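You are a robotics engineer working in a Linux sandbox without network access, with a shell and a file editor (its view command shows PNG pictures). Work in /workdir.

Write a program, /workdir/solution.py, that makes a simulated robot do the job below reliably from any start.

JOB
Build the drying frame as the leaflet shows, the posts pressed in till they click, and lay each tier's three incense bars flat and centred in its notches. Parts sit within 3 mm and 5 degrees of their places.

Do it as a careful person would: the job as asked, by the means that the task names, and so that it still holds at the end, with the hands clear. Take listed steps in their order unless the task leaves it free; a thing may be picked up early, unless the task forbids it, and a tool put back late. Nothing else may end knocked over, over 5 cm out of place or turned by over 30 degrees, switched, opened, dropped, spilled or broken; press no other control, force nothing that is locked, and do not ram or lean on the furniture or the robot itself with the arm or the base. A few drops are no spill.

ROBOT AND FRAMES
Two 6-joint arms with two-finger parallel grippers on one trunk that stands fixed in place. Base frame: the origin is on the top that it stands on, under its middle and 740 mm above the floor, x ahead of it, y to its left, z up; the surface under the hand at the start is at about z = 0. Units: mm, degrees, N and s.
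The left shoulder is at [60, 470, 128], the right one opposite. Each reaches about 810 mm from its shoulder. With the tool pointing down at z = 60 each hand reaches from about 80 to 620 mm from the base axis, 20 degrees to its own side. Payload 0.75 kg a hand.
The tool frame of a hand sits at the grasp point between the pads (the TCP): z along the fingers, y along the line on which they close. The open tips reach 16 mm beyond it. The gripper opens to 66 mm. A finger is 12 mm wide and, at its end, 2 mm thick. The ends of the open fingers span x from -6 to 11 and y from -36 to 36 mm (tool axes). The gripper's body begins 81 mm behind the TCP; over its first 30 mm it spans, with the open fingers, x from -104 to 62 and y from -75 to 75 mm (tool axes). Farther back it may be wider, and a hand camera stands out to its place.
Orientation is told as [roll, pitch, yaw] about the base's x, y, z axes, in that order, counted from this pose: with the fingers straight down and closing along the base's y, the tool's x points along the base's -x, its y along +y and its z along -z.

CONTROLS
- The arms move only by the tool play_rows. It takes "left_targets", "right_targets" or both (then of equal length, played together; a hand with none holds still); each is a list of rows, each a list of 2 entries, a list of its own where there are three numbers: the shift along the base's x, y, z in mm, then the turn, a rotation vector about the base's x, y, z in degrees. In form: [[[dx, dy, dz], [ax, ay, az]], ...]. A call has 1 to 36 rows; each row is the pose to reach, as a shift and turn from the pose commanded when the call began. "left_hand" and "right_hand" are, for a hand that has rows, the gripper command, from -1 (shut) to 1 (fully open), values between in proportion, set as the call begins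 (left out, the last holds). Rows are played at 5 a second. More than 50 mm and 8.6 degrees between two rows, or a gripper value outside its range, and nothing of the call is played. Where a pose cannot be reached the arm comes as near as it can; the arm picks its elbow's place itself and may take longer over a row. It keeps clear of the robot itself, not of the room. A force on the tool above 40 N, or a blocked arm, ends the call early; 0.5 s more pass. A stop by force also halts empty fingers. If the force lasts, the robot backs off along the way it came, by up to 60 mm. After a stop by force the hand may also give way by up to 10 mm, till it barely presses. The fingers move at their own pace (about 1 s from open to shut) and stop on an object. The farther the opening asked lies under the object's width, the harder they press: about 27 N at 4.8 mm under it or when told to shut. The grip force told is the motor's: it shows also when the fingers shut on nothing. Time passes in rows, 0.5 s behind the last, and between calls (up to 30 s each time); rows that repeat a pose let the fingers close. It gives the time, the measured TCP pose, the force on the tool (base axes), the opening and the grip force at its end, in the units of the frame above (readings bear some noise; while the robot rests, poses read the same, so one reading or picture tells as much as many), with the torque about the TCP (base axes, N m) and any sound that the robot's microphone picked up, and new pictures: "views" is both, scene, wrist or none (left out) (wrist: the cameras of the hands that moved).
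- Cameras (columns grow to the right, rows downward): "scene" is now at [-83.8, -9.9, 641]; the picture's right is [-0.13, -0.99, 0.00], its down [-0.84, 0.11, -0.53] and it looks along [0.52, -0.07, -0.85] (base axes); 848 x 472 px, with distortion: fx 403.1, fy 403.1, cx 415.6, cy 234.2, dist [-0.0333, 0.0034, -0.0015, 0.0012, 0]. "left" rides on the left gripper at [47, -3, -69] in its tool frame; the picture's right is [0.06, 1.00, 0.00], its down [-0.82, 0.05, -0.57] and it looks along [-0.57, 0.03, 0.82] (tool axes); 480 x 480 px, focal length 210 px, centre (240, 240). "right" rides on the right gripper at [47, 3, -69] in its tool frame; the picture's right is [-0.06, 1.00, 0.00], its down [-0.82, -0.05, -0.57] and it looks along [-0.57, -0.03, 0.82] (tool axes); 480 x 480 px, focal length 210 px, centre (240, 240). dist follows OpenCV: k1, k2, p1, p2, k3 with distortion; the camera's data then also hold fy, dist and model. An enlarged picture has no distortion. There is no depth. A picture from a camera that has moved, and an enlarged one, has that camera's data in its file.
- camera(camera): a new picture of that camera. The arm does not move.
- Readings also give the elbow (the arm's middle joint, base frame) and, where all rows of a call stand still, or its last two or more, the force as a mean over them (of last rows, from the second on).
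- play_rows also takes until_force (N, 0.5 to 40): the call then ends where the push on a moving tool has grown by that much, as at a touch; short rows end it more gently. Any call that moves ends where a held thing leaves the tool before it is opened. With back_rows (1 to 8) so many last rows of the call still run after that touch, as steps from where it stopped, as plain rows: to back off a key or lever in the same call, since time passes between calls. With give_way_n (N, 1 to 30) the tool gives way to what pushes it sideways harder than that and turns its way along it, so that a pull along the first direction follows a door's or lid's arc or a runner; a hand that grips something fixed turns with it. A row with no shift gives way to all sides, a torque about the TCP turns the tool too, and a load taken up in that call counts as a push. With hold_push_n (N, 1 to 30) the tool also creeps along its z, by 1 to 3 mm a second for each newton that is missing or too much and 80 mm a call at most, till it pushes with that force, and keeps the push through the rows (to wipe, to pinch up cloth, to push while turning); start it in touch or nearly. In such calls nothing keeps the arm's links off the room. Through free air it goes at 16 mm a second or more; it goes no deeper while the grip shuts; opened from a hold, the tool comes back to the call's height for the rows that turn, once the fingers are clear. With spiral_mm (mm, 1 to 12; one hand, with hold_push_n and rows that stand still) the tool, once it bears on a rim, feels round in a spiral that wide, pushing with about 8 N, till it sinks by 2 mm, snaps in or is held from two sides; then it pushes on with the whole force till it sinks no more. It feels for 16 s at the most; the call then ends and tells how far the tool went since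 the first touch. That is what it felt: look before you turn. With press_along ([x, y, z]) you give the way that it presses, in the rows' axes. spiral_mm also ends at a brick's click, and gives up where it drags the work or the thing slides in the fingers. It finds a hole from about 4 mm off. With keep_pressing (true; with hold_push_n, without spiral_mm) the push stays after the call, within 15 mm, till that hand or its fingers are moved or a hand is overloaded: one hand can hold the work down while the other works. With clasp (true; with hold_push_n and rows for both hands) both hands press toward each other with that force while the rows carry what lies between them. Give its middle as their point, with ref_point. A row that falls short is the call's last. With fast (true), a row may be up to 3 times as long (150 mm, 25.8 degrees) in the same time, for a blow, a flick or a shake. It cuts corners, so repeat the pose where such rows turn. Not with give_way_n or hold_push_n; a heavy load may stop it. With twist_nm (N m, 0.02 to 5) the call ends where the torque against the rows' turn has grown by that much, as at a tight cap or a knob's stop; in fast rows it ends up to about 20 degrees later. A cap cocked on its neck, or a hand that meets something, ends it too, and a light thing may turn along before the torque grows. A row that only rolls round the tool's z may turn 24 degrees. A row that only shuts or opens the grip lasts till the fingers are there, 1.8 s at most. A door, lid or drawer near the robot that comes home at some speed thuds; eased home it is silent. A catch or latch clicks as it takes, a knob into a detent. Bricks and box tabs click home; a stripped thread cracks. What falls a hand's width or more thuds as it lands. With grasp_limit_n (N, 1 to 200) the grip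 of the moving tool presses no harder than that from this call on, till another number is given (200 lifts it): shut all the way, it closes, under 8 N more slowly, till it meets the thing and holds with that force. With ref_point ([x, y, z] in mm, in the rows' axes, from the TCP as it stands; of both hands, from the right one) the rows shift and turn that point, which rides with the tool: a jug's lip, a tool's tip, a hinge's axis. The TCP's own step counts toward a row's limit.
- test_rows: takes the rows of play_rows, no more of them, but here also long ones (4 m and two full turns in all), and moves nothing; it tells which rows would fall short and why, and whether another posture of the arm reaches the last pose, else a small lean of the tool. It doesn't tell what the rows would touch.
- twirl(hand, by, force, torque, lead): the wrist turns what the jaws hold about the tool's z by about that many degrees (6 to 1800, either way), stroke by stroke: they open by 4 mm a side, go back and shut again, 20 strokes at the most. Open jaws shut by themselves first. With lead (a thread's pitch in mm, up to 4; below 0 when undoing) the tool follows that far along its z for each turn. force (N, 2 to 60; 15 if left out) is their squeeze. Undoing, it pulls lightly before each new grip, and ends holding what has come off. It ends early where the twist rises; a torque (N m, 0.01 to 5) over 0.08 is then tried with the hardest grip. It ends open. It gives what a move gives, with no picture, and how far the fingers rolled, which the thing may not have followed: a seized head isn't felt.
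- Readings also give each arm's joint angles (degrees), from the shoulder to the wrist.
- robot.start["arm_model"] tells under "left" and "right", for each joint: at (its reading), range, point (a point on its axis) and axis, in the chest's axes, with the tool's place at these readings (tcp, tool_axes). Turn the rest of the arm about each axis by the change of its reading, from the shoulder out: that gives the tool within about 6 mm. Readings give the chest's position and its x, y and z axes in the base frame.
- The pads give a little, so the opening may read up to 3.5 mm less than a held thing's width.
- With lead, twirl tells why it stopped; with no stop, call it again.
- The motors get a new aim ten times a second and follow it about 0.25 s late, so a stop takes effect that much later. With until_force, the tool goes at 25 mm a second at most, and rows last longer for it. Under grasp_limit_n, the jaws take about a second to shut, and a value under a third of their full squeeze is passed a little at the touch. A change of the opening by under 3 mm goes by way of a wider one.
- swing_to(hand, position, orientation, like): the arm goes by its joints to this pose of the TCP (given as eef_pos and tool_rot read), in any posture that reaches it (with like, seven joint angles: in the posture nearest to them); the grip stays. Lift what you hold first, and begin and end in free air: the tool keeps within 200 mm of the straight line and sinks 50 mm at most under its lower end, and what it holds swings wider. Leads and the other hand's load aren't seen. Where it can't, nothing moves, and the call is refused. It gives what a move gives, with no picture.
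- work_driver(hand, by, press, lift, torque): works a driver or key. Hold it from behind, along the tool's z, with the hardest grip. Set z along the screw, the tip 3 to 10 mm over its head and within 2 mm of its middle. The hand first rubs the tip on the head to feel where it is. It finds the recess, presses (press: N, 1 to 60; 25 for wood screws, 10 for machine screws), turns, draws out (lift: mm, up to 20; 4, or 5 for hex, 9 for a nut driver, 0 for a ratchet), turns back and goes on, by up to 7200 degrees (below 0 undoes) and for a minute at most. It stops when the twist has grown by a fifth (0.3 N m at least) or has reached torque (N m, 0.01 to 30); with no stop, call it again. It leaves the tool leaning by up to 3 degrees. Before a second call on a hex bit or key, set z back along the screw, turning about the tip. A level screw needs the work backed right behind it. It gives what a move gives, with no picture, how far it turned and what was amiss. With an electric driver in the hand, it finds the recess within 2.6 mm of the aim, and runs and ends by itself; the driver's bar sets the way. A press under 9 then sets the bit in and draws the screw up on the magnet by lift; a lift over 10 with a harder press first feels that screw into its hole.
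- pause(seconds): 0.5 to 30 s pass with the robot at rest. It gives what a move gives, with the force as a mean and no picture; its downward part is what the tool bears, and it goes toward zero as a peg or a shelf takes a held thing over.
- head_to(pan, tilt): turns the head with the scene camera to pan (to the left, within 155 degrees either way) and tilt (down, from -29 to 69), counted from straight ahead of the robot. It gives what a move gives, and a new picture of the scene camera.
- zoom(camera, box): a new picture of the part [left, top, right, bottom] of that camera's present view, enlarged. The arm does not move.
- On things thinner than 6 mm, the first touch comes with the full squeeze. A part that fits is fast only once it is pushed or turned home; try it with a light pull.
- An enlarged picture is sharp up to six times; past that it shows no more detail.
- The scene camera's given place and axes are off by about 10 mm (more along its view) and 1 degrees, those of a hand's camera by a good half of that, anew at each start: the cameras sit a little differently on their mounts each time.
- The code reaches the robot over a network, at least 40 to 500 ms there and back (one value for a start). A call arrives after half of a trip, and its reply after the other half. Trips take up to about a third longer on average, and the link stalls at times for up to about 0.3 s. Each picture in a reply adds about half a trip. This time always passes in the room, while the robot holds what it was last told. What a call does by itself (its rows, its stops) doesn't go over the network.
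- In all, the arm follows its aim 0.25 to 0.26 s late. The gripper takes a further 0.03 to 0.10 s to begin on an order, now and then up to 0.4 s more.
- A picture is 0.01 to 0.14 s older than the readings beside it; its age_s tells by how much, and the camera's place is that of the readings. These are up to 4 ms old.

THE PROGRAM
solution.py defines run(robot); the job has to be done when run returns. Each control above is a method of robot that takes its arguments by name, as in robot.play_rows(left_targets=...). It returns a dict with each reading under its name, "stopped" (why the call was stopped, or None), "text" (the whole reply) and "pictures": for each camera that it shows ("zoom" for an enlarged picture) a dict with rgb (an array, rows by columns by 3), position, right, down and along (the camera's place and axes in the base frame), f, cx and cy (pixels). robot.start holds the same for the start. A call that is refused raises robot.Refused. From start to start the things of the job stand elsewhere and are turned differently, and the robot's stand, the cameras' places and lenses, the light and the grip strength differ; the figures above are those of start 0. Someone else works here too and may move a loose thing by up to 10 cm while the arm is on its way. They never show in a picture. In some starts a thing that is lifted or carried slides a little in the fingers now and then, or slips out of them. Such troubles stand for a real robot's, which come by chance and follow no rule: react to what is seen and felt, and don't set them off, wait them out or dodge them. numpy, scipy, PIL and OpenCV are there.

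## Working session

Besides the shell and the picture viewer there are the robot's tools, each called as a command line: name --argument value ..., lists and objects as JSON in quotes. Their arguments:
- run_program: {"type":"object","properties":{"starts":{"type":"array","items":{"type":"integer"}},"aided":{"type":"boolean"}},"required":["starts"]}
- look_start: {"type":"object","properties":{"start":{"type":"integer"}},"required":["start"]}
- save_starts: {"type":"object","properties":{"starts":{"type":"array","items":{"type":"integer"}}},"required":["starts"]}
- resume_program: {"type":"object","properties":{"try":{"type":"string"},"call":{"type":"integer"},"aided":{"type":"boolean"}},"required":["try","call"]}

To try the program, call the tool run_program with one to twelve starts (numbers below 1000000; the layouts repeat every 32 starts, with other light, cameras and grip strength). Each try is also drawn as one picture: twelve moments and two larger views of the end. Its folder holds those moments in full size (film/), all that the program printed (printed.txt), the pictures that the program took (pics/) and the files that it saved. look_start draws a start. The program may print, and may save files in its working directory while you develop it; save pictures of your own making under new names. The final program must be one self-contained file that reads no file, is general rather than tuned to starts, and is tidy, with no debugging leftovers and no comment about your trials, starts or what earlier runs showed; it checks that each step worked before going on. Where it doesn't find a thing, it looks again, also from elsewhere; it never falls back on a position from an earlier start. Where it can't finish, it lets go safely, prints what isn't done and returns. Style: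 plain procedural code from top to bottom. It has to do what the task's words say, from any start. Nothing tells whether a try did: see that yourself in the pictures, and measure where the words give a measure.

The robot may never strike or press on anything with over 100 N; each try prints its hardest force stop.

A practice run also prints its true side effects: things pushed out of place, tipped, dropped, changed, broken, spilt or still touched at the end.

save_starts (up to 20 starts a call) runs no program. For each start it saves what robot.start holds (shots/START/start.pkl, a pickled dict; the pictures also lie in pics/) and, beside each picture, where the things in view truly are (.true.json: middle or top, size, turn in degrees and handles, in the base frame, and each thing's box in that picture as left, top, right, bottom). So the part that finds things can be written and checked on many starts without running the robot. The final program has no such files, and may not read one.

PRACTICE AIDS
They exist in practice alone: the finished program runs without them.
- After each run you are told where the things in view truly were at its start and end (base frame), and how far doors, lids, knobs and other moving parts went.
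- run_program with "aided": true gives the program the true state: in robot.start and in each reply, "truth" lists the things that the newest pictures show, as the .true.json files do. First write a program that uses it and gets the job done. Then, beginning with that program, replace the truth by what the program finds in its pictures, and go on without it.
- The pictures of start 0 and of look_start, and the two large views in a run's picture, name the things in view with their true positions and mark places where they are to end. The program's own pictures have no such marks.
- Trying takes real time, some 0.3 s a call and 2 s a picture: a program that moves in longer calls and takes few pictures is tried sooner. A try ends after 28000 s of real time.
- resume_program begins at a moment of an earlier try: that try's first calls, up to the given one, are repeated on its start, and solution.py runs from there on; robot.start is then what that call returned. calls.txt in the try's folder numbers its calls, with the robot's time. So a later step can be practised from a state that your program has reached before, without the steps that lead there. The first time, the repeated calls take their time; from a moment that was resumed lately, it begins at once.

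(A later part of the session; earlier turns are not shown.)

View /workdir/tmp/a.png

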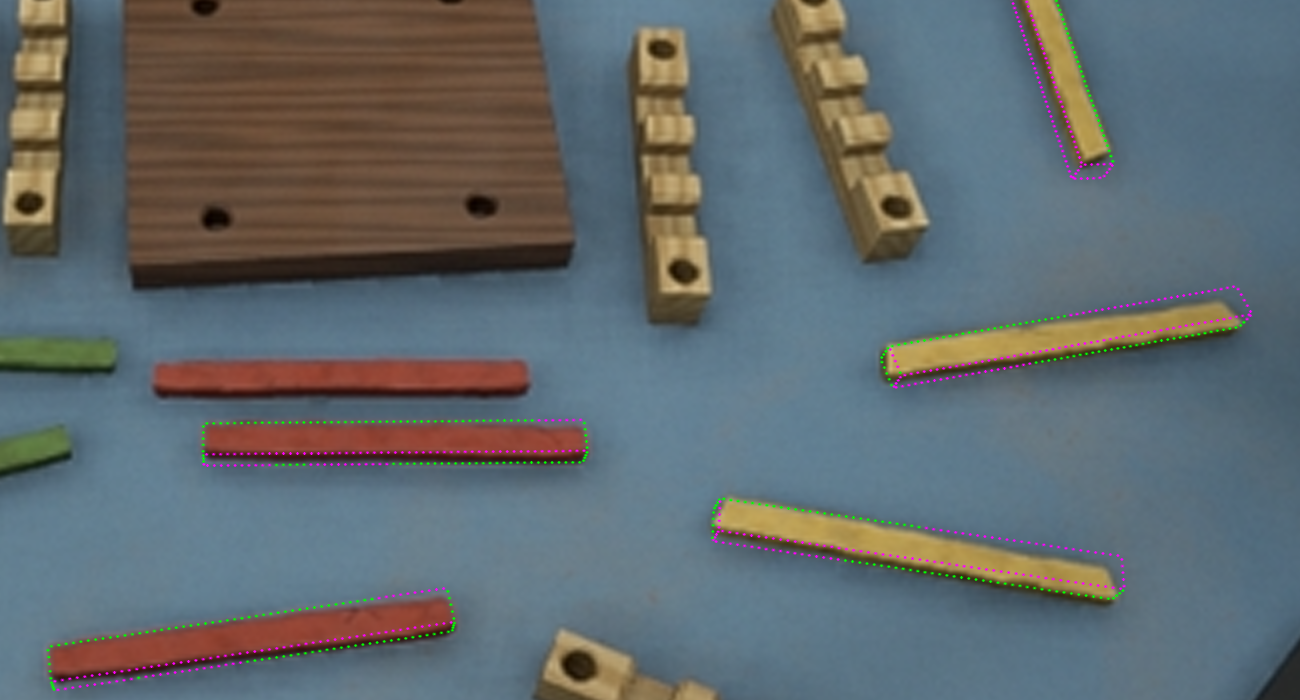

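```bash
cd /workdir && ls && ls runs 2>/dev/null | tail -5; wc -l src/*.py && cat src/a_geo.py src/b_kin.py src/c_move.py
```

```text
body.py
build.py
cmp.py
dev.py
dev_head.py
e1.py
explib.py
geo0.py
kin0.py
mk.sh
old
pics
runs
sheet.py
shots
solution.py
src
start0
t1.py
t10.py
t11.py
t12.py
t13.py
t14.py
t15.py
t16.py
t17.py
t18.py
t19.py
t2.py
t20.py
t21.py
t3.py
t4.py
t5.py
t6.py
t7.py
t8.py
t9.py
tmp
vis0.py
008_start0
009_start13
009_start19
009_start4
009_start7
   81 src/a_geo.py
   79 src/b_kin.py
  103 src/c_move.py
   98 src/d_shapes.py
  222 src/e_see.py
  168 src/f_find.py
  162 src/g_plan.py
  115 src/h_cal.py
   36 src/z_run.py
 1064 total
"""Builds the drying frame: four posts, then three tiers of two rails and three incense bars.

Lengths are in mm and angles in degrees. Poses are 4x4 matrices in the robot's base frame. A part's own
frame sits in its middle, with x along its length.
"""
from types import SimpleNamespace as Record

import cv2
import numpy as np
from numpy.linalg import inv, norm
from scipy.optimize import least_squares
from scipy.spatial.transform import Rotation

world = Record()


class Trouble(Exception):
    """A step did not work out."""


# ---------------------------------------------------------------- geometry

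def unit(v):
    v = np.asarray(v, float)
    return v / np.maximum(norm(v, axis=-1, keepdims=True), 1e-9)


def shift(x=0.0, y=0.0, z=0.0):
    pose = np.eye(4)
    pose[:3, 3] = x, y, z
    return pose


def turn(axis, angle):
    """Rotation about "x", "y" or "z"; an array of angles gives an array of poses."""
    i, j = {"x": (1, 2), "y": (2, 0), "z": (0, 1)}[axis]
    angle = np.radians(angle)
    pose = np.tile(np.eye(4), np.shape(angle) + (1, 1))
    pose[..., i, i] = pose[..., j, j] = np.cos(angle)
    pose[..., j, i] = np.sin(angle)
    pose[..., i, j] = -np.sin(angle)
    return pose


def pose_of(six):
    """The pose of a shift and a rotation vector."""
    pose = shift(*six[:3])
    pose[:3, :3] = cv2.Rodrigues(np.radians(six[3:]))[0]
    return pose


def six_of(pose):
    return np.r_[pose[:3, 3], Rotation.from_matrix(pose[:3, :3]).as_rotvec(degrees=True)]


def nudged(pose, six):
    """The pose shifted along, and turned in place about, the base frame's axes."""
    moved = pose_of(six)
    moved[:3, :3] = moved[:3, :3] @ pose[:3, :3]
    moved[:3, 3] += pose[:3, 3]
    return moved


def gap(start, end):
    """The nudge that leads from one pose to another."""
    spin = Rotation.from_matrix(end[:3, :3] @ start[:3, :3].T).as_rotvec(degrees=True)
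    return np.r_[end[:3, 3] - start[:3, 3], spin]


def carry(pose, points):
    return np.asarray(points) @ np.swapaxes(pose[..., :3, :3], -1, -2) + pose[..., None, :3, 3]


def heading(pose):
    return np.degrees(np.arctan2(pose[1, 0], pose[0, 0]))


def wrapped(angle):
    return (angle + 180) % 360 - 180


# ---------------------------------------------------------------- kinematics

SIDES = {"left": 1, "right": -1}
UPPER_ARM, FOREARM, HAND = np.array([59.55, 0.0, 300.0]), 300.0, 199.75
JOINT_AXES = "zyyzyz"
JOINT_LOW = np.array([-165, -95, 25, -165, -98, -168])
JOINT_HIGH = np.array([165, 66, 168, 165, 120, 168])
DOWN = turn("y", 180)


def links(arm, q):
    """The frames after each of the six joints, and the tool's."""
    q = np.asarray(q, float)
    offsets = [shift(*arm.shoulder), shift(), shift(*UPPER_ARM), shift(z=FOREARM), shift(), shift()]
    frames, frame = [], np.eye(4)
    for joint, (axis, offset) in enumerate(zip(JOINT_AXES, offsets)):
        frame = frame @ offset @ turn(axis, q[..., joint])
        frames.append(frame)
    return frames + [frame @ shift(z=HAND)]


def tool_at(arm, q):
    return links(arm, q)[-1]


def joints_for(arm, pose):
    """Joint angles for a tool pose or an array of them, elbow up; NaN where it is out of reach."""
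    wrist = pose[..., :3, 3] - HAND * pose[..., :3, 2] - arm.shoulder
    out, up = np.hypot(wrist[..., 0], wrist[..., 1]), wrist[..., 2]
    upper, kink = norm(UPPER_ARM), np.arctan2(UPPER_ARM[0], UPPER_ARM[2])
    cosine = (out ** 2 + up ** 2 - upper ** 2 - FOREARM ** 2) / (2 * upper * FOREARM)
    bend = np.arccos(np.where(np.abs(cosine) <= 1, cosine, np.nan))
    lean = np.arctan2(out, up) - np.arctan2(FOREARM * np.sin(bend), upper + FOREARM * np.cos(bend))
    q1, q2, q3 = np.degrees([np.arctan2(wrist[..., 1], wrist[..., 0]), lean - kink, bend + kink])
    rest = turn("y", -q2 - q3) @ turn("z", -q1) @ pose
    q4, q5, q6 = np.degrees([np.arctan2(rest[..., 1, 2], rest[..., 0, 2]),
                             np.arccos(np.clip(rest[..., 2, 2], -1, 1)),
                             np.arctan2(rest[..., 2, 1], -rest[..., 2, 0])])
    return np.stack([q1, q2, q3, q4, q5, q6], -1)


def jacobian(arm, q):
    """The tool's nudge for one degree of each joint."""
    frames = links(arm, q)
    axes = np.array([frame[:3, "xyz".index(axis)] for frame, axis in zip(frames, JOINT_AXES)])
    levers = frames[-1][:3, 3] - np.array([frame[:3, 3] for frame in frames[:6]])
    return np.vstack([np.radians(np.cross(axes, levers)).T, axes.T])


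def weight_torques(arm, q):
    """Roughly what the arm's own weight puts on each joint, in N m."""
    frames = links(arm, q)
    origins = [frame[:3, 3] for frame in frames]
    masses = [(1, 0.8, (origins[1] + origins[2]) / 2), (3, 0.9, (origins[2] + origins[3]) / 2),
              (5, 0.75, carry(frames[6], [[-15, 0, -100]])[0])]
    torques = np.zeros(6)
    for joint, axis in enumerate(JOINT_AXES):
        moment = sum(mass * (centre - origins[joint]) for last, mass, centre in masses if joint <= last)
        axle = frames[joint][:3, "xyz".index(axis)]
        torques[joint] = 9.81e-3 * (moment[0] * axle[1] - moment[1] * axle[0])
    return torques


def read_pose(arm):
    pose = shift(*world.reading[arm.name + "_eef_pos"])
    pose[:3, :3] = Rotation.from_euler("xyz", world.reading[arm.name + "_tool_rot"], degrees=True).as_matrix()
    return pose @ DOWN


def read_joints(arm):
    """The motors' angles, made finer by the tool pose that is read with them."""
    q = np.array(world.reading[arm.name + "_joint angles"])[[0, 1, 3, 4, 5, 6]]
    q = q * ([-1, 1, 1, -1, 1, -1] if arm.name == "left" else 1)
    weights = np.array([0.5, 0.5, 0.5, 1, 1, 1])
    slope = jacobian(arm, q) * weights[:, None]
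    miss = gap(tool_at(arm, q), read_pose(arm)) * weights
    return q + np.linalg.solve(slope.T @ slope + np.eye(6), slope.T @ miss)


# ---------------------------------------------------------------- moving soft arms

# A joint rests at its command + bias + sag * torque - friction * way of its last move.
LAG = np.array([[0, 0, 0, 0, 0, 0], [0, 0.14, 0.12, 1.3, 0.45, 0], [0.3, 0.5, 0.45, 0.1, 0.12, 0.25]]).T
LAG_DOUBT = np.array([[0.3, 0.6, 0.6, 0.3, 0.4, 0.3], [0.01, 0.05, 0.05, 0.3, 0.3, 0.01],
                      [0.1, 0.2, 0.15, 0.1, 0.1, 0.15]]).T


def new_arm(name):
    arm = Record(name=name, shoulder=np.array([60.0, 470.0 * SIDES[name], 128.0]), offsets=np.zeros(6),
                 lag=LAG.copy(), lag_doubt=np.array([np.diag(row ** 2) for row in LAG_DOUBT]), load=None)
    arm.command = tool_at(arm, read_joints(arm) - LAG[:, 1] * weight_torques(arm, read_joints(arm)))
    return arm


def joints(arm):
    """The true joint angles."""
    return read_joints(arm) + arm.offsets


def tool(arm):
    return tool_at(arm, joints(arm))


def opening(arm):
    return world.reading[arm.name + "_width"]


def play(arm, poses, **options):
    """Sends commanded poses as rows. Returns why they were stopped, or None."""
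    for first in range(0, len(poses), 36):
        batch = poses[first:first + 36]
        rows = [gap(arm.command, pose).reshape(2, 3).tolist() for pose in batch]
        world.reading = world.robot.play_rows(**{arm.name + "_targets": rows}, **options)
        if world.reading["stopped"]:
            arm.command = read_pose(arm)
            return world.reading["stopped"]
        arm.command = batch[-1]
    return None


def set_grip(arm, width, **options):
    play(arm, [arm.command], **{arm.name + "_hand": float(np.clip(width / 33 - 1, -1, 1))}, **options)


def lag_terms(arm, q, way):
    return np.c_[np.ones(6), weight_torques(arm, q), -way]


def command_for(arm, q, way):
    """The joint command that brings the joints to q against their weight and friction."""
    return q - arm.offsets - (arm.lag * lag_terms(arm, q, way)).sum(1)


def learn_lag(arm, q, way, travel):
    """Updates the lag model with how far the joints have come to rest from q."""
    miss, terms = np.clip(joints(arm) - q, -1, 1), lag_terms(arm, q, way)
    for joint in np.flatnonzero(way):
        doubt, row = arm.lag_doubt[joint], terms[joint]
        doubt += np.diag([0.02, 0, 0.008]) ** 2 * (1 + travel / 40)
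        gain = doubt @ row / (row @ doubt @ row + 0.13 ** 2)
        arm.lag[joint] += gain * miss[joint]
        arm.lag[joint, 2] = np.clip(arm.lag[joint, 2], 0.02, 1.5)
        doubt -= np.outer(gain, row @ doubt)


def row_lengths(poses, step):
    """How many rows each step between poses needs."""
    cosine = (np.einsum("nij,nij->n", poses[1:, :3, :3], poses[:-1, :3, :3]) - 1) / 2
    return np.maximum(norm(np.diff(poses[:, :3, 3], axis=0), axis=1) / step,
                      np.degrees(np.arccos(np.clip(cosine, -1, 1))) / 6)


def follow(arm, path, step=30.0, free=True):
    """Runs along a path of joint angles, eases in to its end and lets the joints rest there."""
    path = np.vstack([joints(arm), path])
    poses = tool_at(arm, path)
    done = np.r_[0, np.cumsum(row_lengths(poses, step) + 1e-6)]
    left = np.r_[0, np.cumsum(np.minimum(0.08 * 2.0 ** np.arange(int(done[-1]) + 6).clip(0, 5), 1))]
    marks = done[-1] - left[left < done[-1]][::-1]
    commands, anchor, way = [], path[0], np.zeros(6)
    for q in np.array([np.interp(marks, done, column) for column in path.T]).T:
        moved = np.abs(q - anchor) > 0.015
        way, anchor = np.where(moved, np.sign(q - anchor), way), np.where(moved, q, anchor)
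        commands.append(command_for(arm, q, way))
    commands += [commands[-1], commands[-1], command_for(arm, path[-1], np.zeros(6))]
    stopped = play(arm, tool_at(arm, commands))
    if free and not stopped:
        learn_lag(arm, path[-1], way, norm(poses[-1, :3, 3] - poses[0, :3, 3]))
    return stopped


def joint_line(start, end):
    return np.linspace(start, end, int(np.abs(end - start).max() / 2) + 2)


def tool_line(arm, start, end):
    """Joint angles along the straight line between two tool poses."""
    way = gap(start, end)
    count = int(max(norm(way[:3]) / 8, norm(way[3:]) / 2)) + 2
    return joints_for(arm, np.array([nudged(start, way * part) for part in np.linspace(0, 1, count)]))
```

```bash
cd /workdir && cat src/d_shapes.py src/e_see.py
```

```text
# ---------------------------------------------------------------- the things and their edges

# Hue range and least strength, in a plane of log colour ratios that is set by the blue of the table.
HUES = {"table": (110, 180, 0.06), "green": (-145, -97, 0.17), "pale": (-97, -52, 0.2), "brown": (-52, -29, 0.17),
        "red": (-29, 5, 0.2)}
COLOURS = [*HUES, "grey", "robot"]
CORNERS = np.array([[x, y, z] for x in (-1, 1) for y in (-1, 1) for z in (-1, 1)], float)


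def edge(start, end, face1, face2, crease=1.0, step=3.0):
    """Points along an edge. A row holds the point, its direction, the normals of the two faces that
    meet there, and how well the edge shows when it is not on the outline."""
    start, end = np.array(start, float), np.array(end, float)
    count = max(1, round(norm(end - start) / step))
    points = start + np.outer((np.arange(count) + 0.5) / count, end - start)
    return np.c_[points, np.tile(np.r_[unit(end - start), unit(face1), unit(face2), crease], (count, 1))]


def ring(x, y, z, radius, face1, face2, count=20):
    """A level circular edge; its faces' normals are given as (outward, upward)."""
    angle = (np.arange(count) + 0.5) * 2 * np.pi / count
    out, up = np.c_[np.cos(angle), np.sin(angle), 0 * angle], np.array([0, 0, 1.0])
    return np.c_[[x, y, z] + radius * out, np.cross(up, out), face1[0] * out + face1[1] * up,
                 face2[0] * out + face2[1] * up, np.ones(count)]


def prism(profile, width, step=3.0):
    """The edges of a counter-clockwise (x, z) profile that is drawn out along y."""
    points = np.insert(np.array(profile, float), 1, 0, axis=1)
    ways = np.roll(points, -1, 0) - points
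    faces, half, edges = np.cross([0, 1, 0], ways), np.array([0, width / 2, 0]), []
    for i, point in enumerate(points):
        edges += [edge(point + side, point + ways[i] + side, faces[i], side, step=step) for side in (half, -half)]
        if faces[i - 1] @ ways[i] < 0:
            edges.append(edge(point - half, point + half, faces[i - 1], faces[i], step=step))
    return np.vstack(edges)


def placed_edges(pose, edges):
    directions = edges[:, 3:12].reshape(-1, 3, 3) @ pose[:3, :3].T
    return np.c_[carry(pose, edges[:, :3]), directions.reshape(-1, 9), edges[:, 12:]]


def shape(colour, size, edges, blocks=None):
    """Blocks are the (middle, size) of the boxes that hide what lies behind the thing."""
    blocks = np.array(blocks or [((0, 0, 0), size)], float)
    return Record(colour=colour, size=np.array(size, float), blocks=blocks,
                  edges=np.c_[edges, np.full(len(edges), COLOURS.index(colour))])


def slab_shape(colour, length, width, height, holes=(), foot=0.0, step=3.0):
    x, z = length / 2, height / 2
    edges = [prism([(-x, foot - z), (x, foot - z), (x, z), (-x, z)], width, step)]
    edges += [ring(hx, hy, z - 1.7, 6.17, (-0.7, 0.7), (-0.7, 0.7)) for hx, hy in holes]
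    blocks = [((0, 0, foot / 2 - bool(holes)), (length, width, height - foot - 2 * bool(holes)))]
    return shape(colour, (length, width, height), np.vstack(edges), blocks)


def rail_shape():
    profile = [(-74.3, -14), (74.3, -14), (74.3, 14)]
    for x in NOTCHES[::-1]:
        profile += [(x + 11.8, 14), (x + 9, 10.9), (x + 9, 1), (x - 9, 1), (x - 9, 10.9), (x - 11.8, 14)]
    edges = [prism(profile + [(-74.3, 14)], 22)]
    edges += [ring(x, 0, 12.7, 6.5, (-0.7, 0.7), (-0.7, 0.7)) for x in (-HOLE_X, HOLE_X)]
    teeth = [((x, 0, -1), (length, 22, 26)) for x, length in ((-59, 30), (-17, 14), (17, 14), (59, 30))]
    return shape("pale", (148, 22, 28), np.vstack(edges), teeth + [((0, 0, -6.5), (148, 22, 15))])


def post_shape():
    end, edges = POST_LENGTH / 2, []
    for angle in range(0, 360, 15):
        before, middle, after = turn("z", angle + np.array([-7.5, 0, 7.5]))[:, :3, 0]
        edges.append(edge(6 * middle - [0, 0, end - 2], 6 * middle + [0, 0, end - 2], before, after, crease=0))
    for up in (-1, 1):
        edges += [ring(0, 0, up * (end - 2), 6, (1, 0), (0.7, 0.7 * up), 28),
                  ring(0, 0, up * end, 4, (0, up), (0.7, 0.7 * up), 28)]
    edges = placed_edges(turn("y", 90), np.vstack(edges))
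    edges[:, 12] *= 0.5
    return shape("pale", (POST_LENGTH, 12, 12), edges, [((0, 0, 0), (POST_LENGTH - 1, 8.6, 8.6))])


HOLE_X, HOLE_Y, NOTCHES, POST_LENGTH = 63.0, 60.0, (-34.0, 0.0, 34.0), 108.0
HOLES = [(x, y) for y in (-HOLE_Y, HOLE_Y) for x in (HOLE_X, -HOLE_X)]
TIERS = ("green", "red", "yellow")
SHAPES = {"base": slab_shape("brown", 172, 200, 24, HOLES, foot=3, step=4), "rail": rail_shape(),
          "holder": slab_shape("brown", 190, 50, 24), "post": post_shape(),
          **{colour: slab_shape(colour if colour in HUES else "pale", 165, 15, 11) for colour in TIERS}}


def finger_shape(width):
    """The edges of the finger ends that a hand's camera sees, in the tool frame."""
    points = np.array([[12.96, 13.13, -10], [7.84, 1.54, 15.87], [7.84, 0, 15.87], [-0.85, 0, 15.87]])
    faces = [[1, 0.5, 0.5], [1, 0, 0.5], [0, -1, 0]]
    edges = [edge((start + [0, width / 2, 0]) * side, (end + [0, width / 2, 0]) * side, face * side, [0, 0, 0], step=1.2)
             for side in np.array([[1, 1, 1], [1, -1, 1]]) for start, end, face in zip(points, points[1:], faces)]
    return shape("grey", (0, 0, 0), np.vstack(edges))


# ---------------------------------------------------------------- fitting models to pictures

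def guess(pose, doubt, parts=()):
    """A pose to be refined by pictures. Doubt is the spread of a shift and turn in its own frame, as six
    numbers or a matrix; parts are the (shape, pose in that frame) that move with it."""
    doubt = np.diag(doubt) if np.ndim(doubt) == 1 else doubt
    edges = np.vstack([placed_edges(at, part.edges) for part, at in parts] or [np.zeros((0, 14))])
    return Record(first=pose, pose=pose, doubt=np.array(doubt, float), steps=np.zeros(6), parts=parts, edges=edges)


def set_steps(body, steps):
    body.steps, body.pose = steps, body.first @ pose_of(body.doubt @ steps)


def told_pose(picture):
    pose = shift(*picture["position"])
    pose[:3, :3] = Rotation.from_matrix(np.c_[picture["right"], picture["down"], picture["along"]]).as_matrix()
    return pose


def make_view(camera, picture, pose, doubt):
    """Sorts a picture's pixels by colour and readies it for edge finding. The table in a camera's first
    picture sets its colour balance and brightness."""
    rgb = picture["rgb"].astype(np.float32)
    soft = cv2.GaussianBlur(rgb, (0, 0), 0.8) + 4
    warm, cold, light = np.log(soft[..., 0] / soft[..., 1]), np.log(soft[..., 2] / soft[..., 1]), soft.mean(-1)
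    if camera not in world.balance:
        lit = light > 0.55 * np.percentile(light, 80)
        blue = lit & (cold - warm > np.percentile((cold - warm)[lit], 92) - 0.15)
        world.balance[camera] = np.median(warm[blue]) + 0.2, np.median(cold[blue]) - 0.12, np.median(light[blue])
    warm_cast, cold_cast, table_light = world.balance[camera]
    warm, cold = warm - warm_cast, cold - cold_cast
    hue, strength = np.degrees(np.arctan2(cold, warm)), np.hypot(warm, cold) - 3 / light
    masks = {name: (low <= hue) & (hue < high) & (strength > least) for name, (low, high, least) in HUES.items()}
    masks["grey"] = (light < 0.75 * table_light) & ~np.any(list(masks.values()), 0)
    masks["robot"] = cv2.morphologyEx(masks["grey"].astype(np.uint8), cv2.MORPH_OPEN, np.ones((7, 7))) > 0
    layers = cv2.GaussianBlur(np.vstack([masks[name] for name in COLOURS]).astype(np.float32), (0, 0), 0.8)
    smooth = cv2.GaussianBlur(rgb, (0, 0), 0.6) * np.float32(120 / table_light)
    contrast = np.dstack([0.6 * smooth.mean(-1), 1.5 * (smooth[..., [0, 2]] - smooth[..., [1]])])
    return Record(masks=masks, layers=layers, blurred={}, contrast=contrast, eye=guess(pose, doubt),
                  rgb=picture["rgb"],  #D
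                  f=picture["f"], centre=np.array([picture["cx"], picture["cy"]]) - 0.5, size=np.array(rgb.shape[1::-1]))


def project(view, points):
    local = carry(inv(view.eye.pose), points)
    return local[..., :2] / np.maximum(local[..., 2:], 1) * view.f + view.centre


def sample(image, pixels):
    return cv2.remap(image, pixels.astype(np.float32), None, cv2.INTER_LINEAR, borderMode=cv2.BORDER_REPLICATE)


def colour_at(view, layers, colours, pixels):
    """How much each row of pixels has of its colour."""
    pixels = pixels.astype(np.float32)
    pixels[..., 1] = pixels[..., 1].clip(0, view.size[1] - 1)
    pixels[..., 1] += view.size[1] * np.reshape(colours, (-1, 1))
    return sample(layers, pixels)


def blocks_of(parts):
    """The hiding boxes of (shape, pose) pairs, a little shrunk so that they spare their own edges."""
    return [(pose @ shift(*middle), size / 2 - 0.3) for part, pose in parts for middle, size in part.blocks]


def hidden(eye, points, blocks):
    result = np.zeros(len(points), bool)
    for pose, half in blocks:
        start = (points - pose[:3, 3]) @ pose[:3, :3]
        ray = (eye - points) @ pose[:3, :3] + 1e-9
        one, other = (-half - start) / ray, (half - start) / ray
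        near, far = np.minimum(one, other).max(1), np.maximum(one, other).min(1)
        result |= (half > 0).all() & (near < far) & (far > 0) & (near < 1)
    return result


def edges_in_view(view, body, blocks):
    """The body's edge points that the view shows, and how they move in it with the body and the camera."""
    eye = view.eye.pose[:3, 3]
    edges = placed_edges(body.pose, body.edges)
    sight = unit(eye - edges[:, :3])
    facing = np.c_[(sight * edges[:, 6:9]).sum(1), (sight * edges[:, 9:12]).sum(1)]
    two_faced = edges[:, 9:12].any(1)
    rim = facing.min(1) < 0.03
    pixels = project(view, edges[:, :3])
    keep = ((facing.max(1) > 0.03) | ~two_faced) & (rim | (edges[:, 12] > 0))
    keep &= ((pixels > 3) & (pixels < view.size - 4)).all(1) & ((edges[:, :3] - eye) @ view.eye.pose[:3, 2] > 15)
    keep[keep] = ~hidden(eye, edges[keep, :3], blocks)
    edges, pixels, rim, own = edges[keep], pixels[keep], rim[keep], body.edges[keep, :3]
    along = unit(project(view, edges[:, :3] + 0.2 * edges[:, 3:6]) - pixels)
    across = along[:, ::-1] * [1, -1]
    outward = project(view, edges[:, :3] + 0.2 * (edges[:, 6:9] + edges[:, 9:12])) - pixels
    across *= np.where((outward * across).sum(1) < 0, -1, 1)[:, None]
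    local = carry(inv(view.eye.pose), edges[:, :3])
    pull = np.c_[across, -(across * local[:, :2]).sum(1) / local[:, 2]] * view.f / local[:, 2:]
    own_pull = pull @ (inv(view.eye.pose) @ body.pose)[:3, :3]
    return Record(pixels=pixels, along=along, across=across, rim=rim, colours=edges[:, 13],
                  by_body=np.c_[own_pull, np.radians(np.cross(own, own_pull))] @ body.doubt,
                  by_eye=-np.c_[pull, np.radians(np.cross(local, pull))] @ view.eye.doubt)


def match_edges(view, seen, reach):
    """For each model point: how far across its edge the best real edge lies, and how much to trust it."""
    offsets = np.arange(-reach - 1.5, reach + 1.51, 0.5)
    across = seen.across[:, None]
    lines = seen.pixels[:, None] + across * offsets[:, None]
    profile = sum(sample(view.contrast, lines + seen.along[:, None] * side) for side in (-1.2, 0, 1.2)) / 3
    slope = norm(profile[:, 4:] - profile[:, :-4], axis=2)
    before, here, after, offsets, lines = slope[:, :-2], slope[:, 1:-1], slope[:, 2:], offsets[3:-3], lines[:, 3:-3]
    inside, outside = (colour_at(view, view.layers, seen.colours, lines + side * across) for side in (-3, 3))
    likely = np.where(seen.rim[:, None], (0.05 + 0.95 * inside) * (1 - 0.6 * outside), 0.03 + 0.47 * inside * outside)
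    robot = colour_at(view, view.layers, np.full(len(lines), COLOURS.index("robot")), lines + 3 * across)
    likely *= (1 - 0.8 * robot * seen.rim[:, None]) * (here >= before) * (here > after)
    best = np.arange(len(lines)), np.argmax(likely * np.sqrt(here) * np.exp(-0.5 * (offsets / reach) ** 2), 1)
    bend = np.minimum(before[best] - 2 * here[best] + after[best], -1e-6)
    miss = offsets[best[1]] + 0.25 * np.clip((before[best] - after[best]) / bend, -1, 1)
    return miss, likely[best] * np.clip((here[best] - 3) / 12, 0, 1)


def search(view, body, blocks):
    """Tries many poses within the doubt, ever more finely, for an outline that hugs the body's colour."""
    random, spread = np.random.default_rng(0), 1.2
    for _ in range(6):
        seen = edges_in_view(view, body, blocks)
        rim = np.flatnonzero(seen.rim)
        rim = rim[::len(rim) // 120 + 1]
        if len(rim) < 8:
            return
        slopes = np.c_[seen.by_body, seen.by_eye][rim]
        scatter = spread * np.sqrt((slopes ** 2).sum(1).mean())
        if scatter < 1.5:
            return
        _, gains, ways = np.linalg.svd(slopes, full_matrices=False)
        ways = ways[gains > 0.08 * gains[0]]
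        sizes = spread * np.linspace(0, 1, min(500 * len(ways), 2500)) ** 0.3
        trials = random.normal(size=(len(sizes), len(ways))) @ ways * sizes[:, None]
        margin = 2 if scatter < 12 else 4 if scatter < 24 else 8
        if margin not in view.blurred:
            view.blurred[margin] = cv2.blur(cv2.blur(view.layers, (margin + 1,) * 2), (margin + 1,) * 2)
        moved = seen.pixels[rim, None] + (slopes @ trials.T)[..., None] * seen.across[rim, None]
        inside, outside = (colour_at(view, view.blurred[margin], seen.colours[rim], moved + side * seen.across[rim, None])
                           for side in (-margin, margin))
        trials += np.r_[body.steps, view.eye.steps]
        best = trials[np.argmax((inside - outside).sum(0) - 0.3 * (trials ** 2).sum(1))]
        set_steps(body, best[:6])
        set_steps(view.eye, best[6:])
        spread /= 2


def fit(views, bodies, others=(), reaches=(6, 4, 3, 2)):
    """Moves bodies and cameras within their doubts till the models' edges lie on the pictures' edges.
    Each body gets its match (0 to 1) and the share of its outline that was in sight, both per view.
    Returns the certainty (inverse covariance) of all the steps."""
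    def blocks():
        return blocks_of([(part, body.pose @ at) for body in bodies for part, at in body.parts] + list(others))

    for body in bodies:
        search(views[0], body, blocks())
    moving = list(bodies) + [view.eye for view in views]
    for reach in reaches:
        slopes, misses, trusts, boxes = [], [], [], blocks()
        for b, body in enumerate(bodies):
            body.match, body.shown = np.zeros((2, len(views)))
            for v, view in enumerate(views):
                seen = edges_in_view(view, body, boxes)
                if not len(seen.pixels):
                    continue
                miss, trust = match_edges(view, seen, reach)
                slope = np.zeros((len(miss), len(moving), 6))
                slope[:, b], slope[:, len(bodies) + v] = seen.by_body, seen.by_eye
                slopes.append(slope.reshape(len(miss), -1))
                misses.append(miss)
                trusts.append(trust)
                body.match[v], body.shown[v] = judge(view, seen, miss, trust)
                body.__dict__.setdefault("dots", {})[v] = seen.pixels, (np.abs(miss) < 1.5) & (trust > 0.1)  #D
        steps = np.concatenate([each.steps for each in moving])
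        certainty, change = np.eye(len(steps)), np.zeros(len(steps))
        if not slopes:
            break
        slope, miss, trust = np.vstack(slopes), np.concatenate(misses), np.concatenate(trusts)
        for scale in reach * np.array([1, 0.6, 0.4, 0.3, 0.25, 0.25]):
            weight = trust / (1 + ((slope @ change - miss) / scale) ** 2) ** 2 / (reach / 2) ** 2
            certainty = slope.T @ (slope * weight[:, None]) + np.eye(len(steps))
            change = np.linalg.solve(certainty, slope.T @ (weight * miss) - steps)
        for each, new in zip(moving, (steps + change).reshape(-1, 6)):
            set_steps(each, new)
    return certainty


def judge(view, seen, miss, trust):
    """The share of the outline that lies on real edges, and how many of its points the robot leaves free."""
    dark = np.full(len(miss), COLOURS.index("robot"))
    behind_robot = colour_at(view, view.layers, dark, seen.pixels[:, None] + 3 * seen.across[:, None])[:, 0] > 0.5
    free = seen.rim & ~behind_robot
    return ((np.abs(miss) < 1.5) & (trust > 0.15))[free].sum() / max(free.sum(), 8), free.sum()


def scene_view(around=None, doubt=(0, 0, 0, 0, 0, 0)):
    """A new picture of the scene camera: all of it, or enlarged around some points."""
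    box = [0, 0, *world.scene.size]
    if around is not None:
        pixels = project(world.scene, around)
        half = np.max((np.ptp(pixels, axis=0) / 2 + 12) / world.scene.size).clip(0.09, 0.5) * world.scene.size
        middle = np.clip((pixels.min(0) + pixels.max(0)) / 2, half, world.scene.size - half)
        box = np.r_[middle - half, middle + half]
    picture = world.robot.zoom(camera="scene", box=[int(side) for side in box])["pictures"]["zoom"]
    return make_view("scene", picture, told_pose(picture) @ world.scene_error, doubt)


def aim_head(pan, tilt):
    world.reading = world.robot.head_to(pan=pan, tilt=tilt)
    picture = world.reading["pictures"]["scene"]
    world.scene = make_view("scene", picture, told_pose(picture) @ world.scene_error, np.zeros(6))


def hand_view(arm):
    """A new picture of the hand's camera, with the arm's readings at that time."""
    play(arm, [arm.command], views="wrist")
    return make_view(arm.name, world.reading["pictures"][arm.name], tool(arm) @ arm.mount, np.zeros(6))
```

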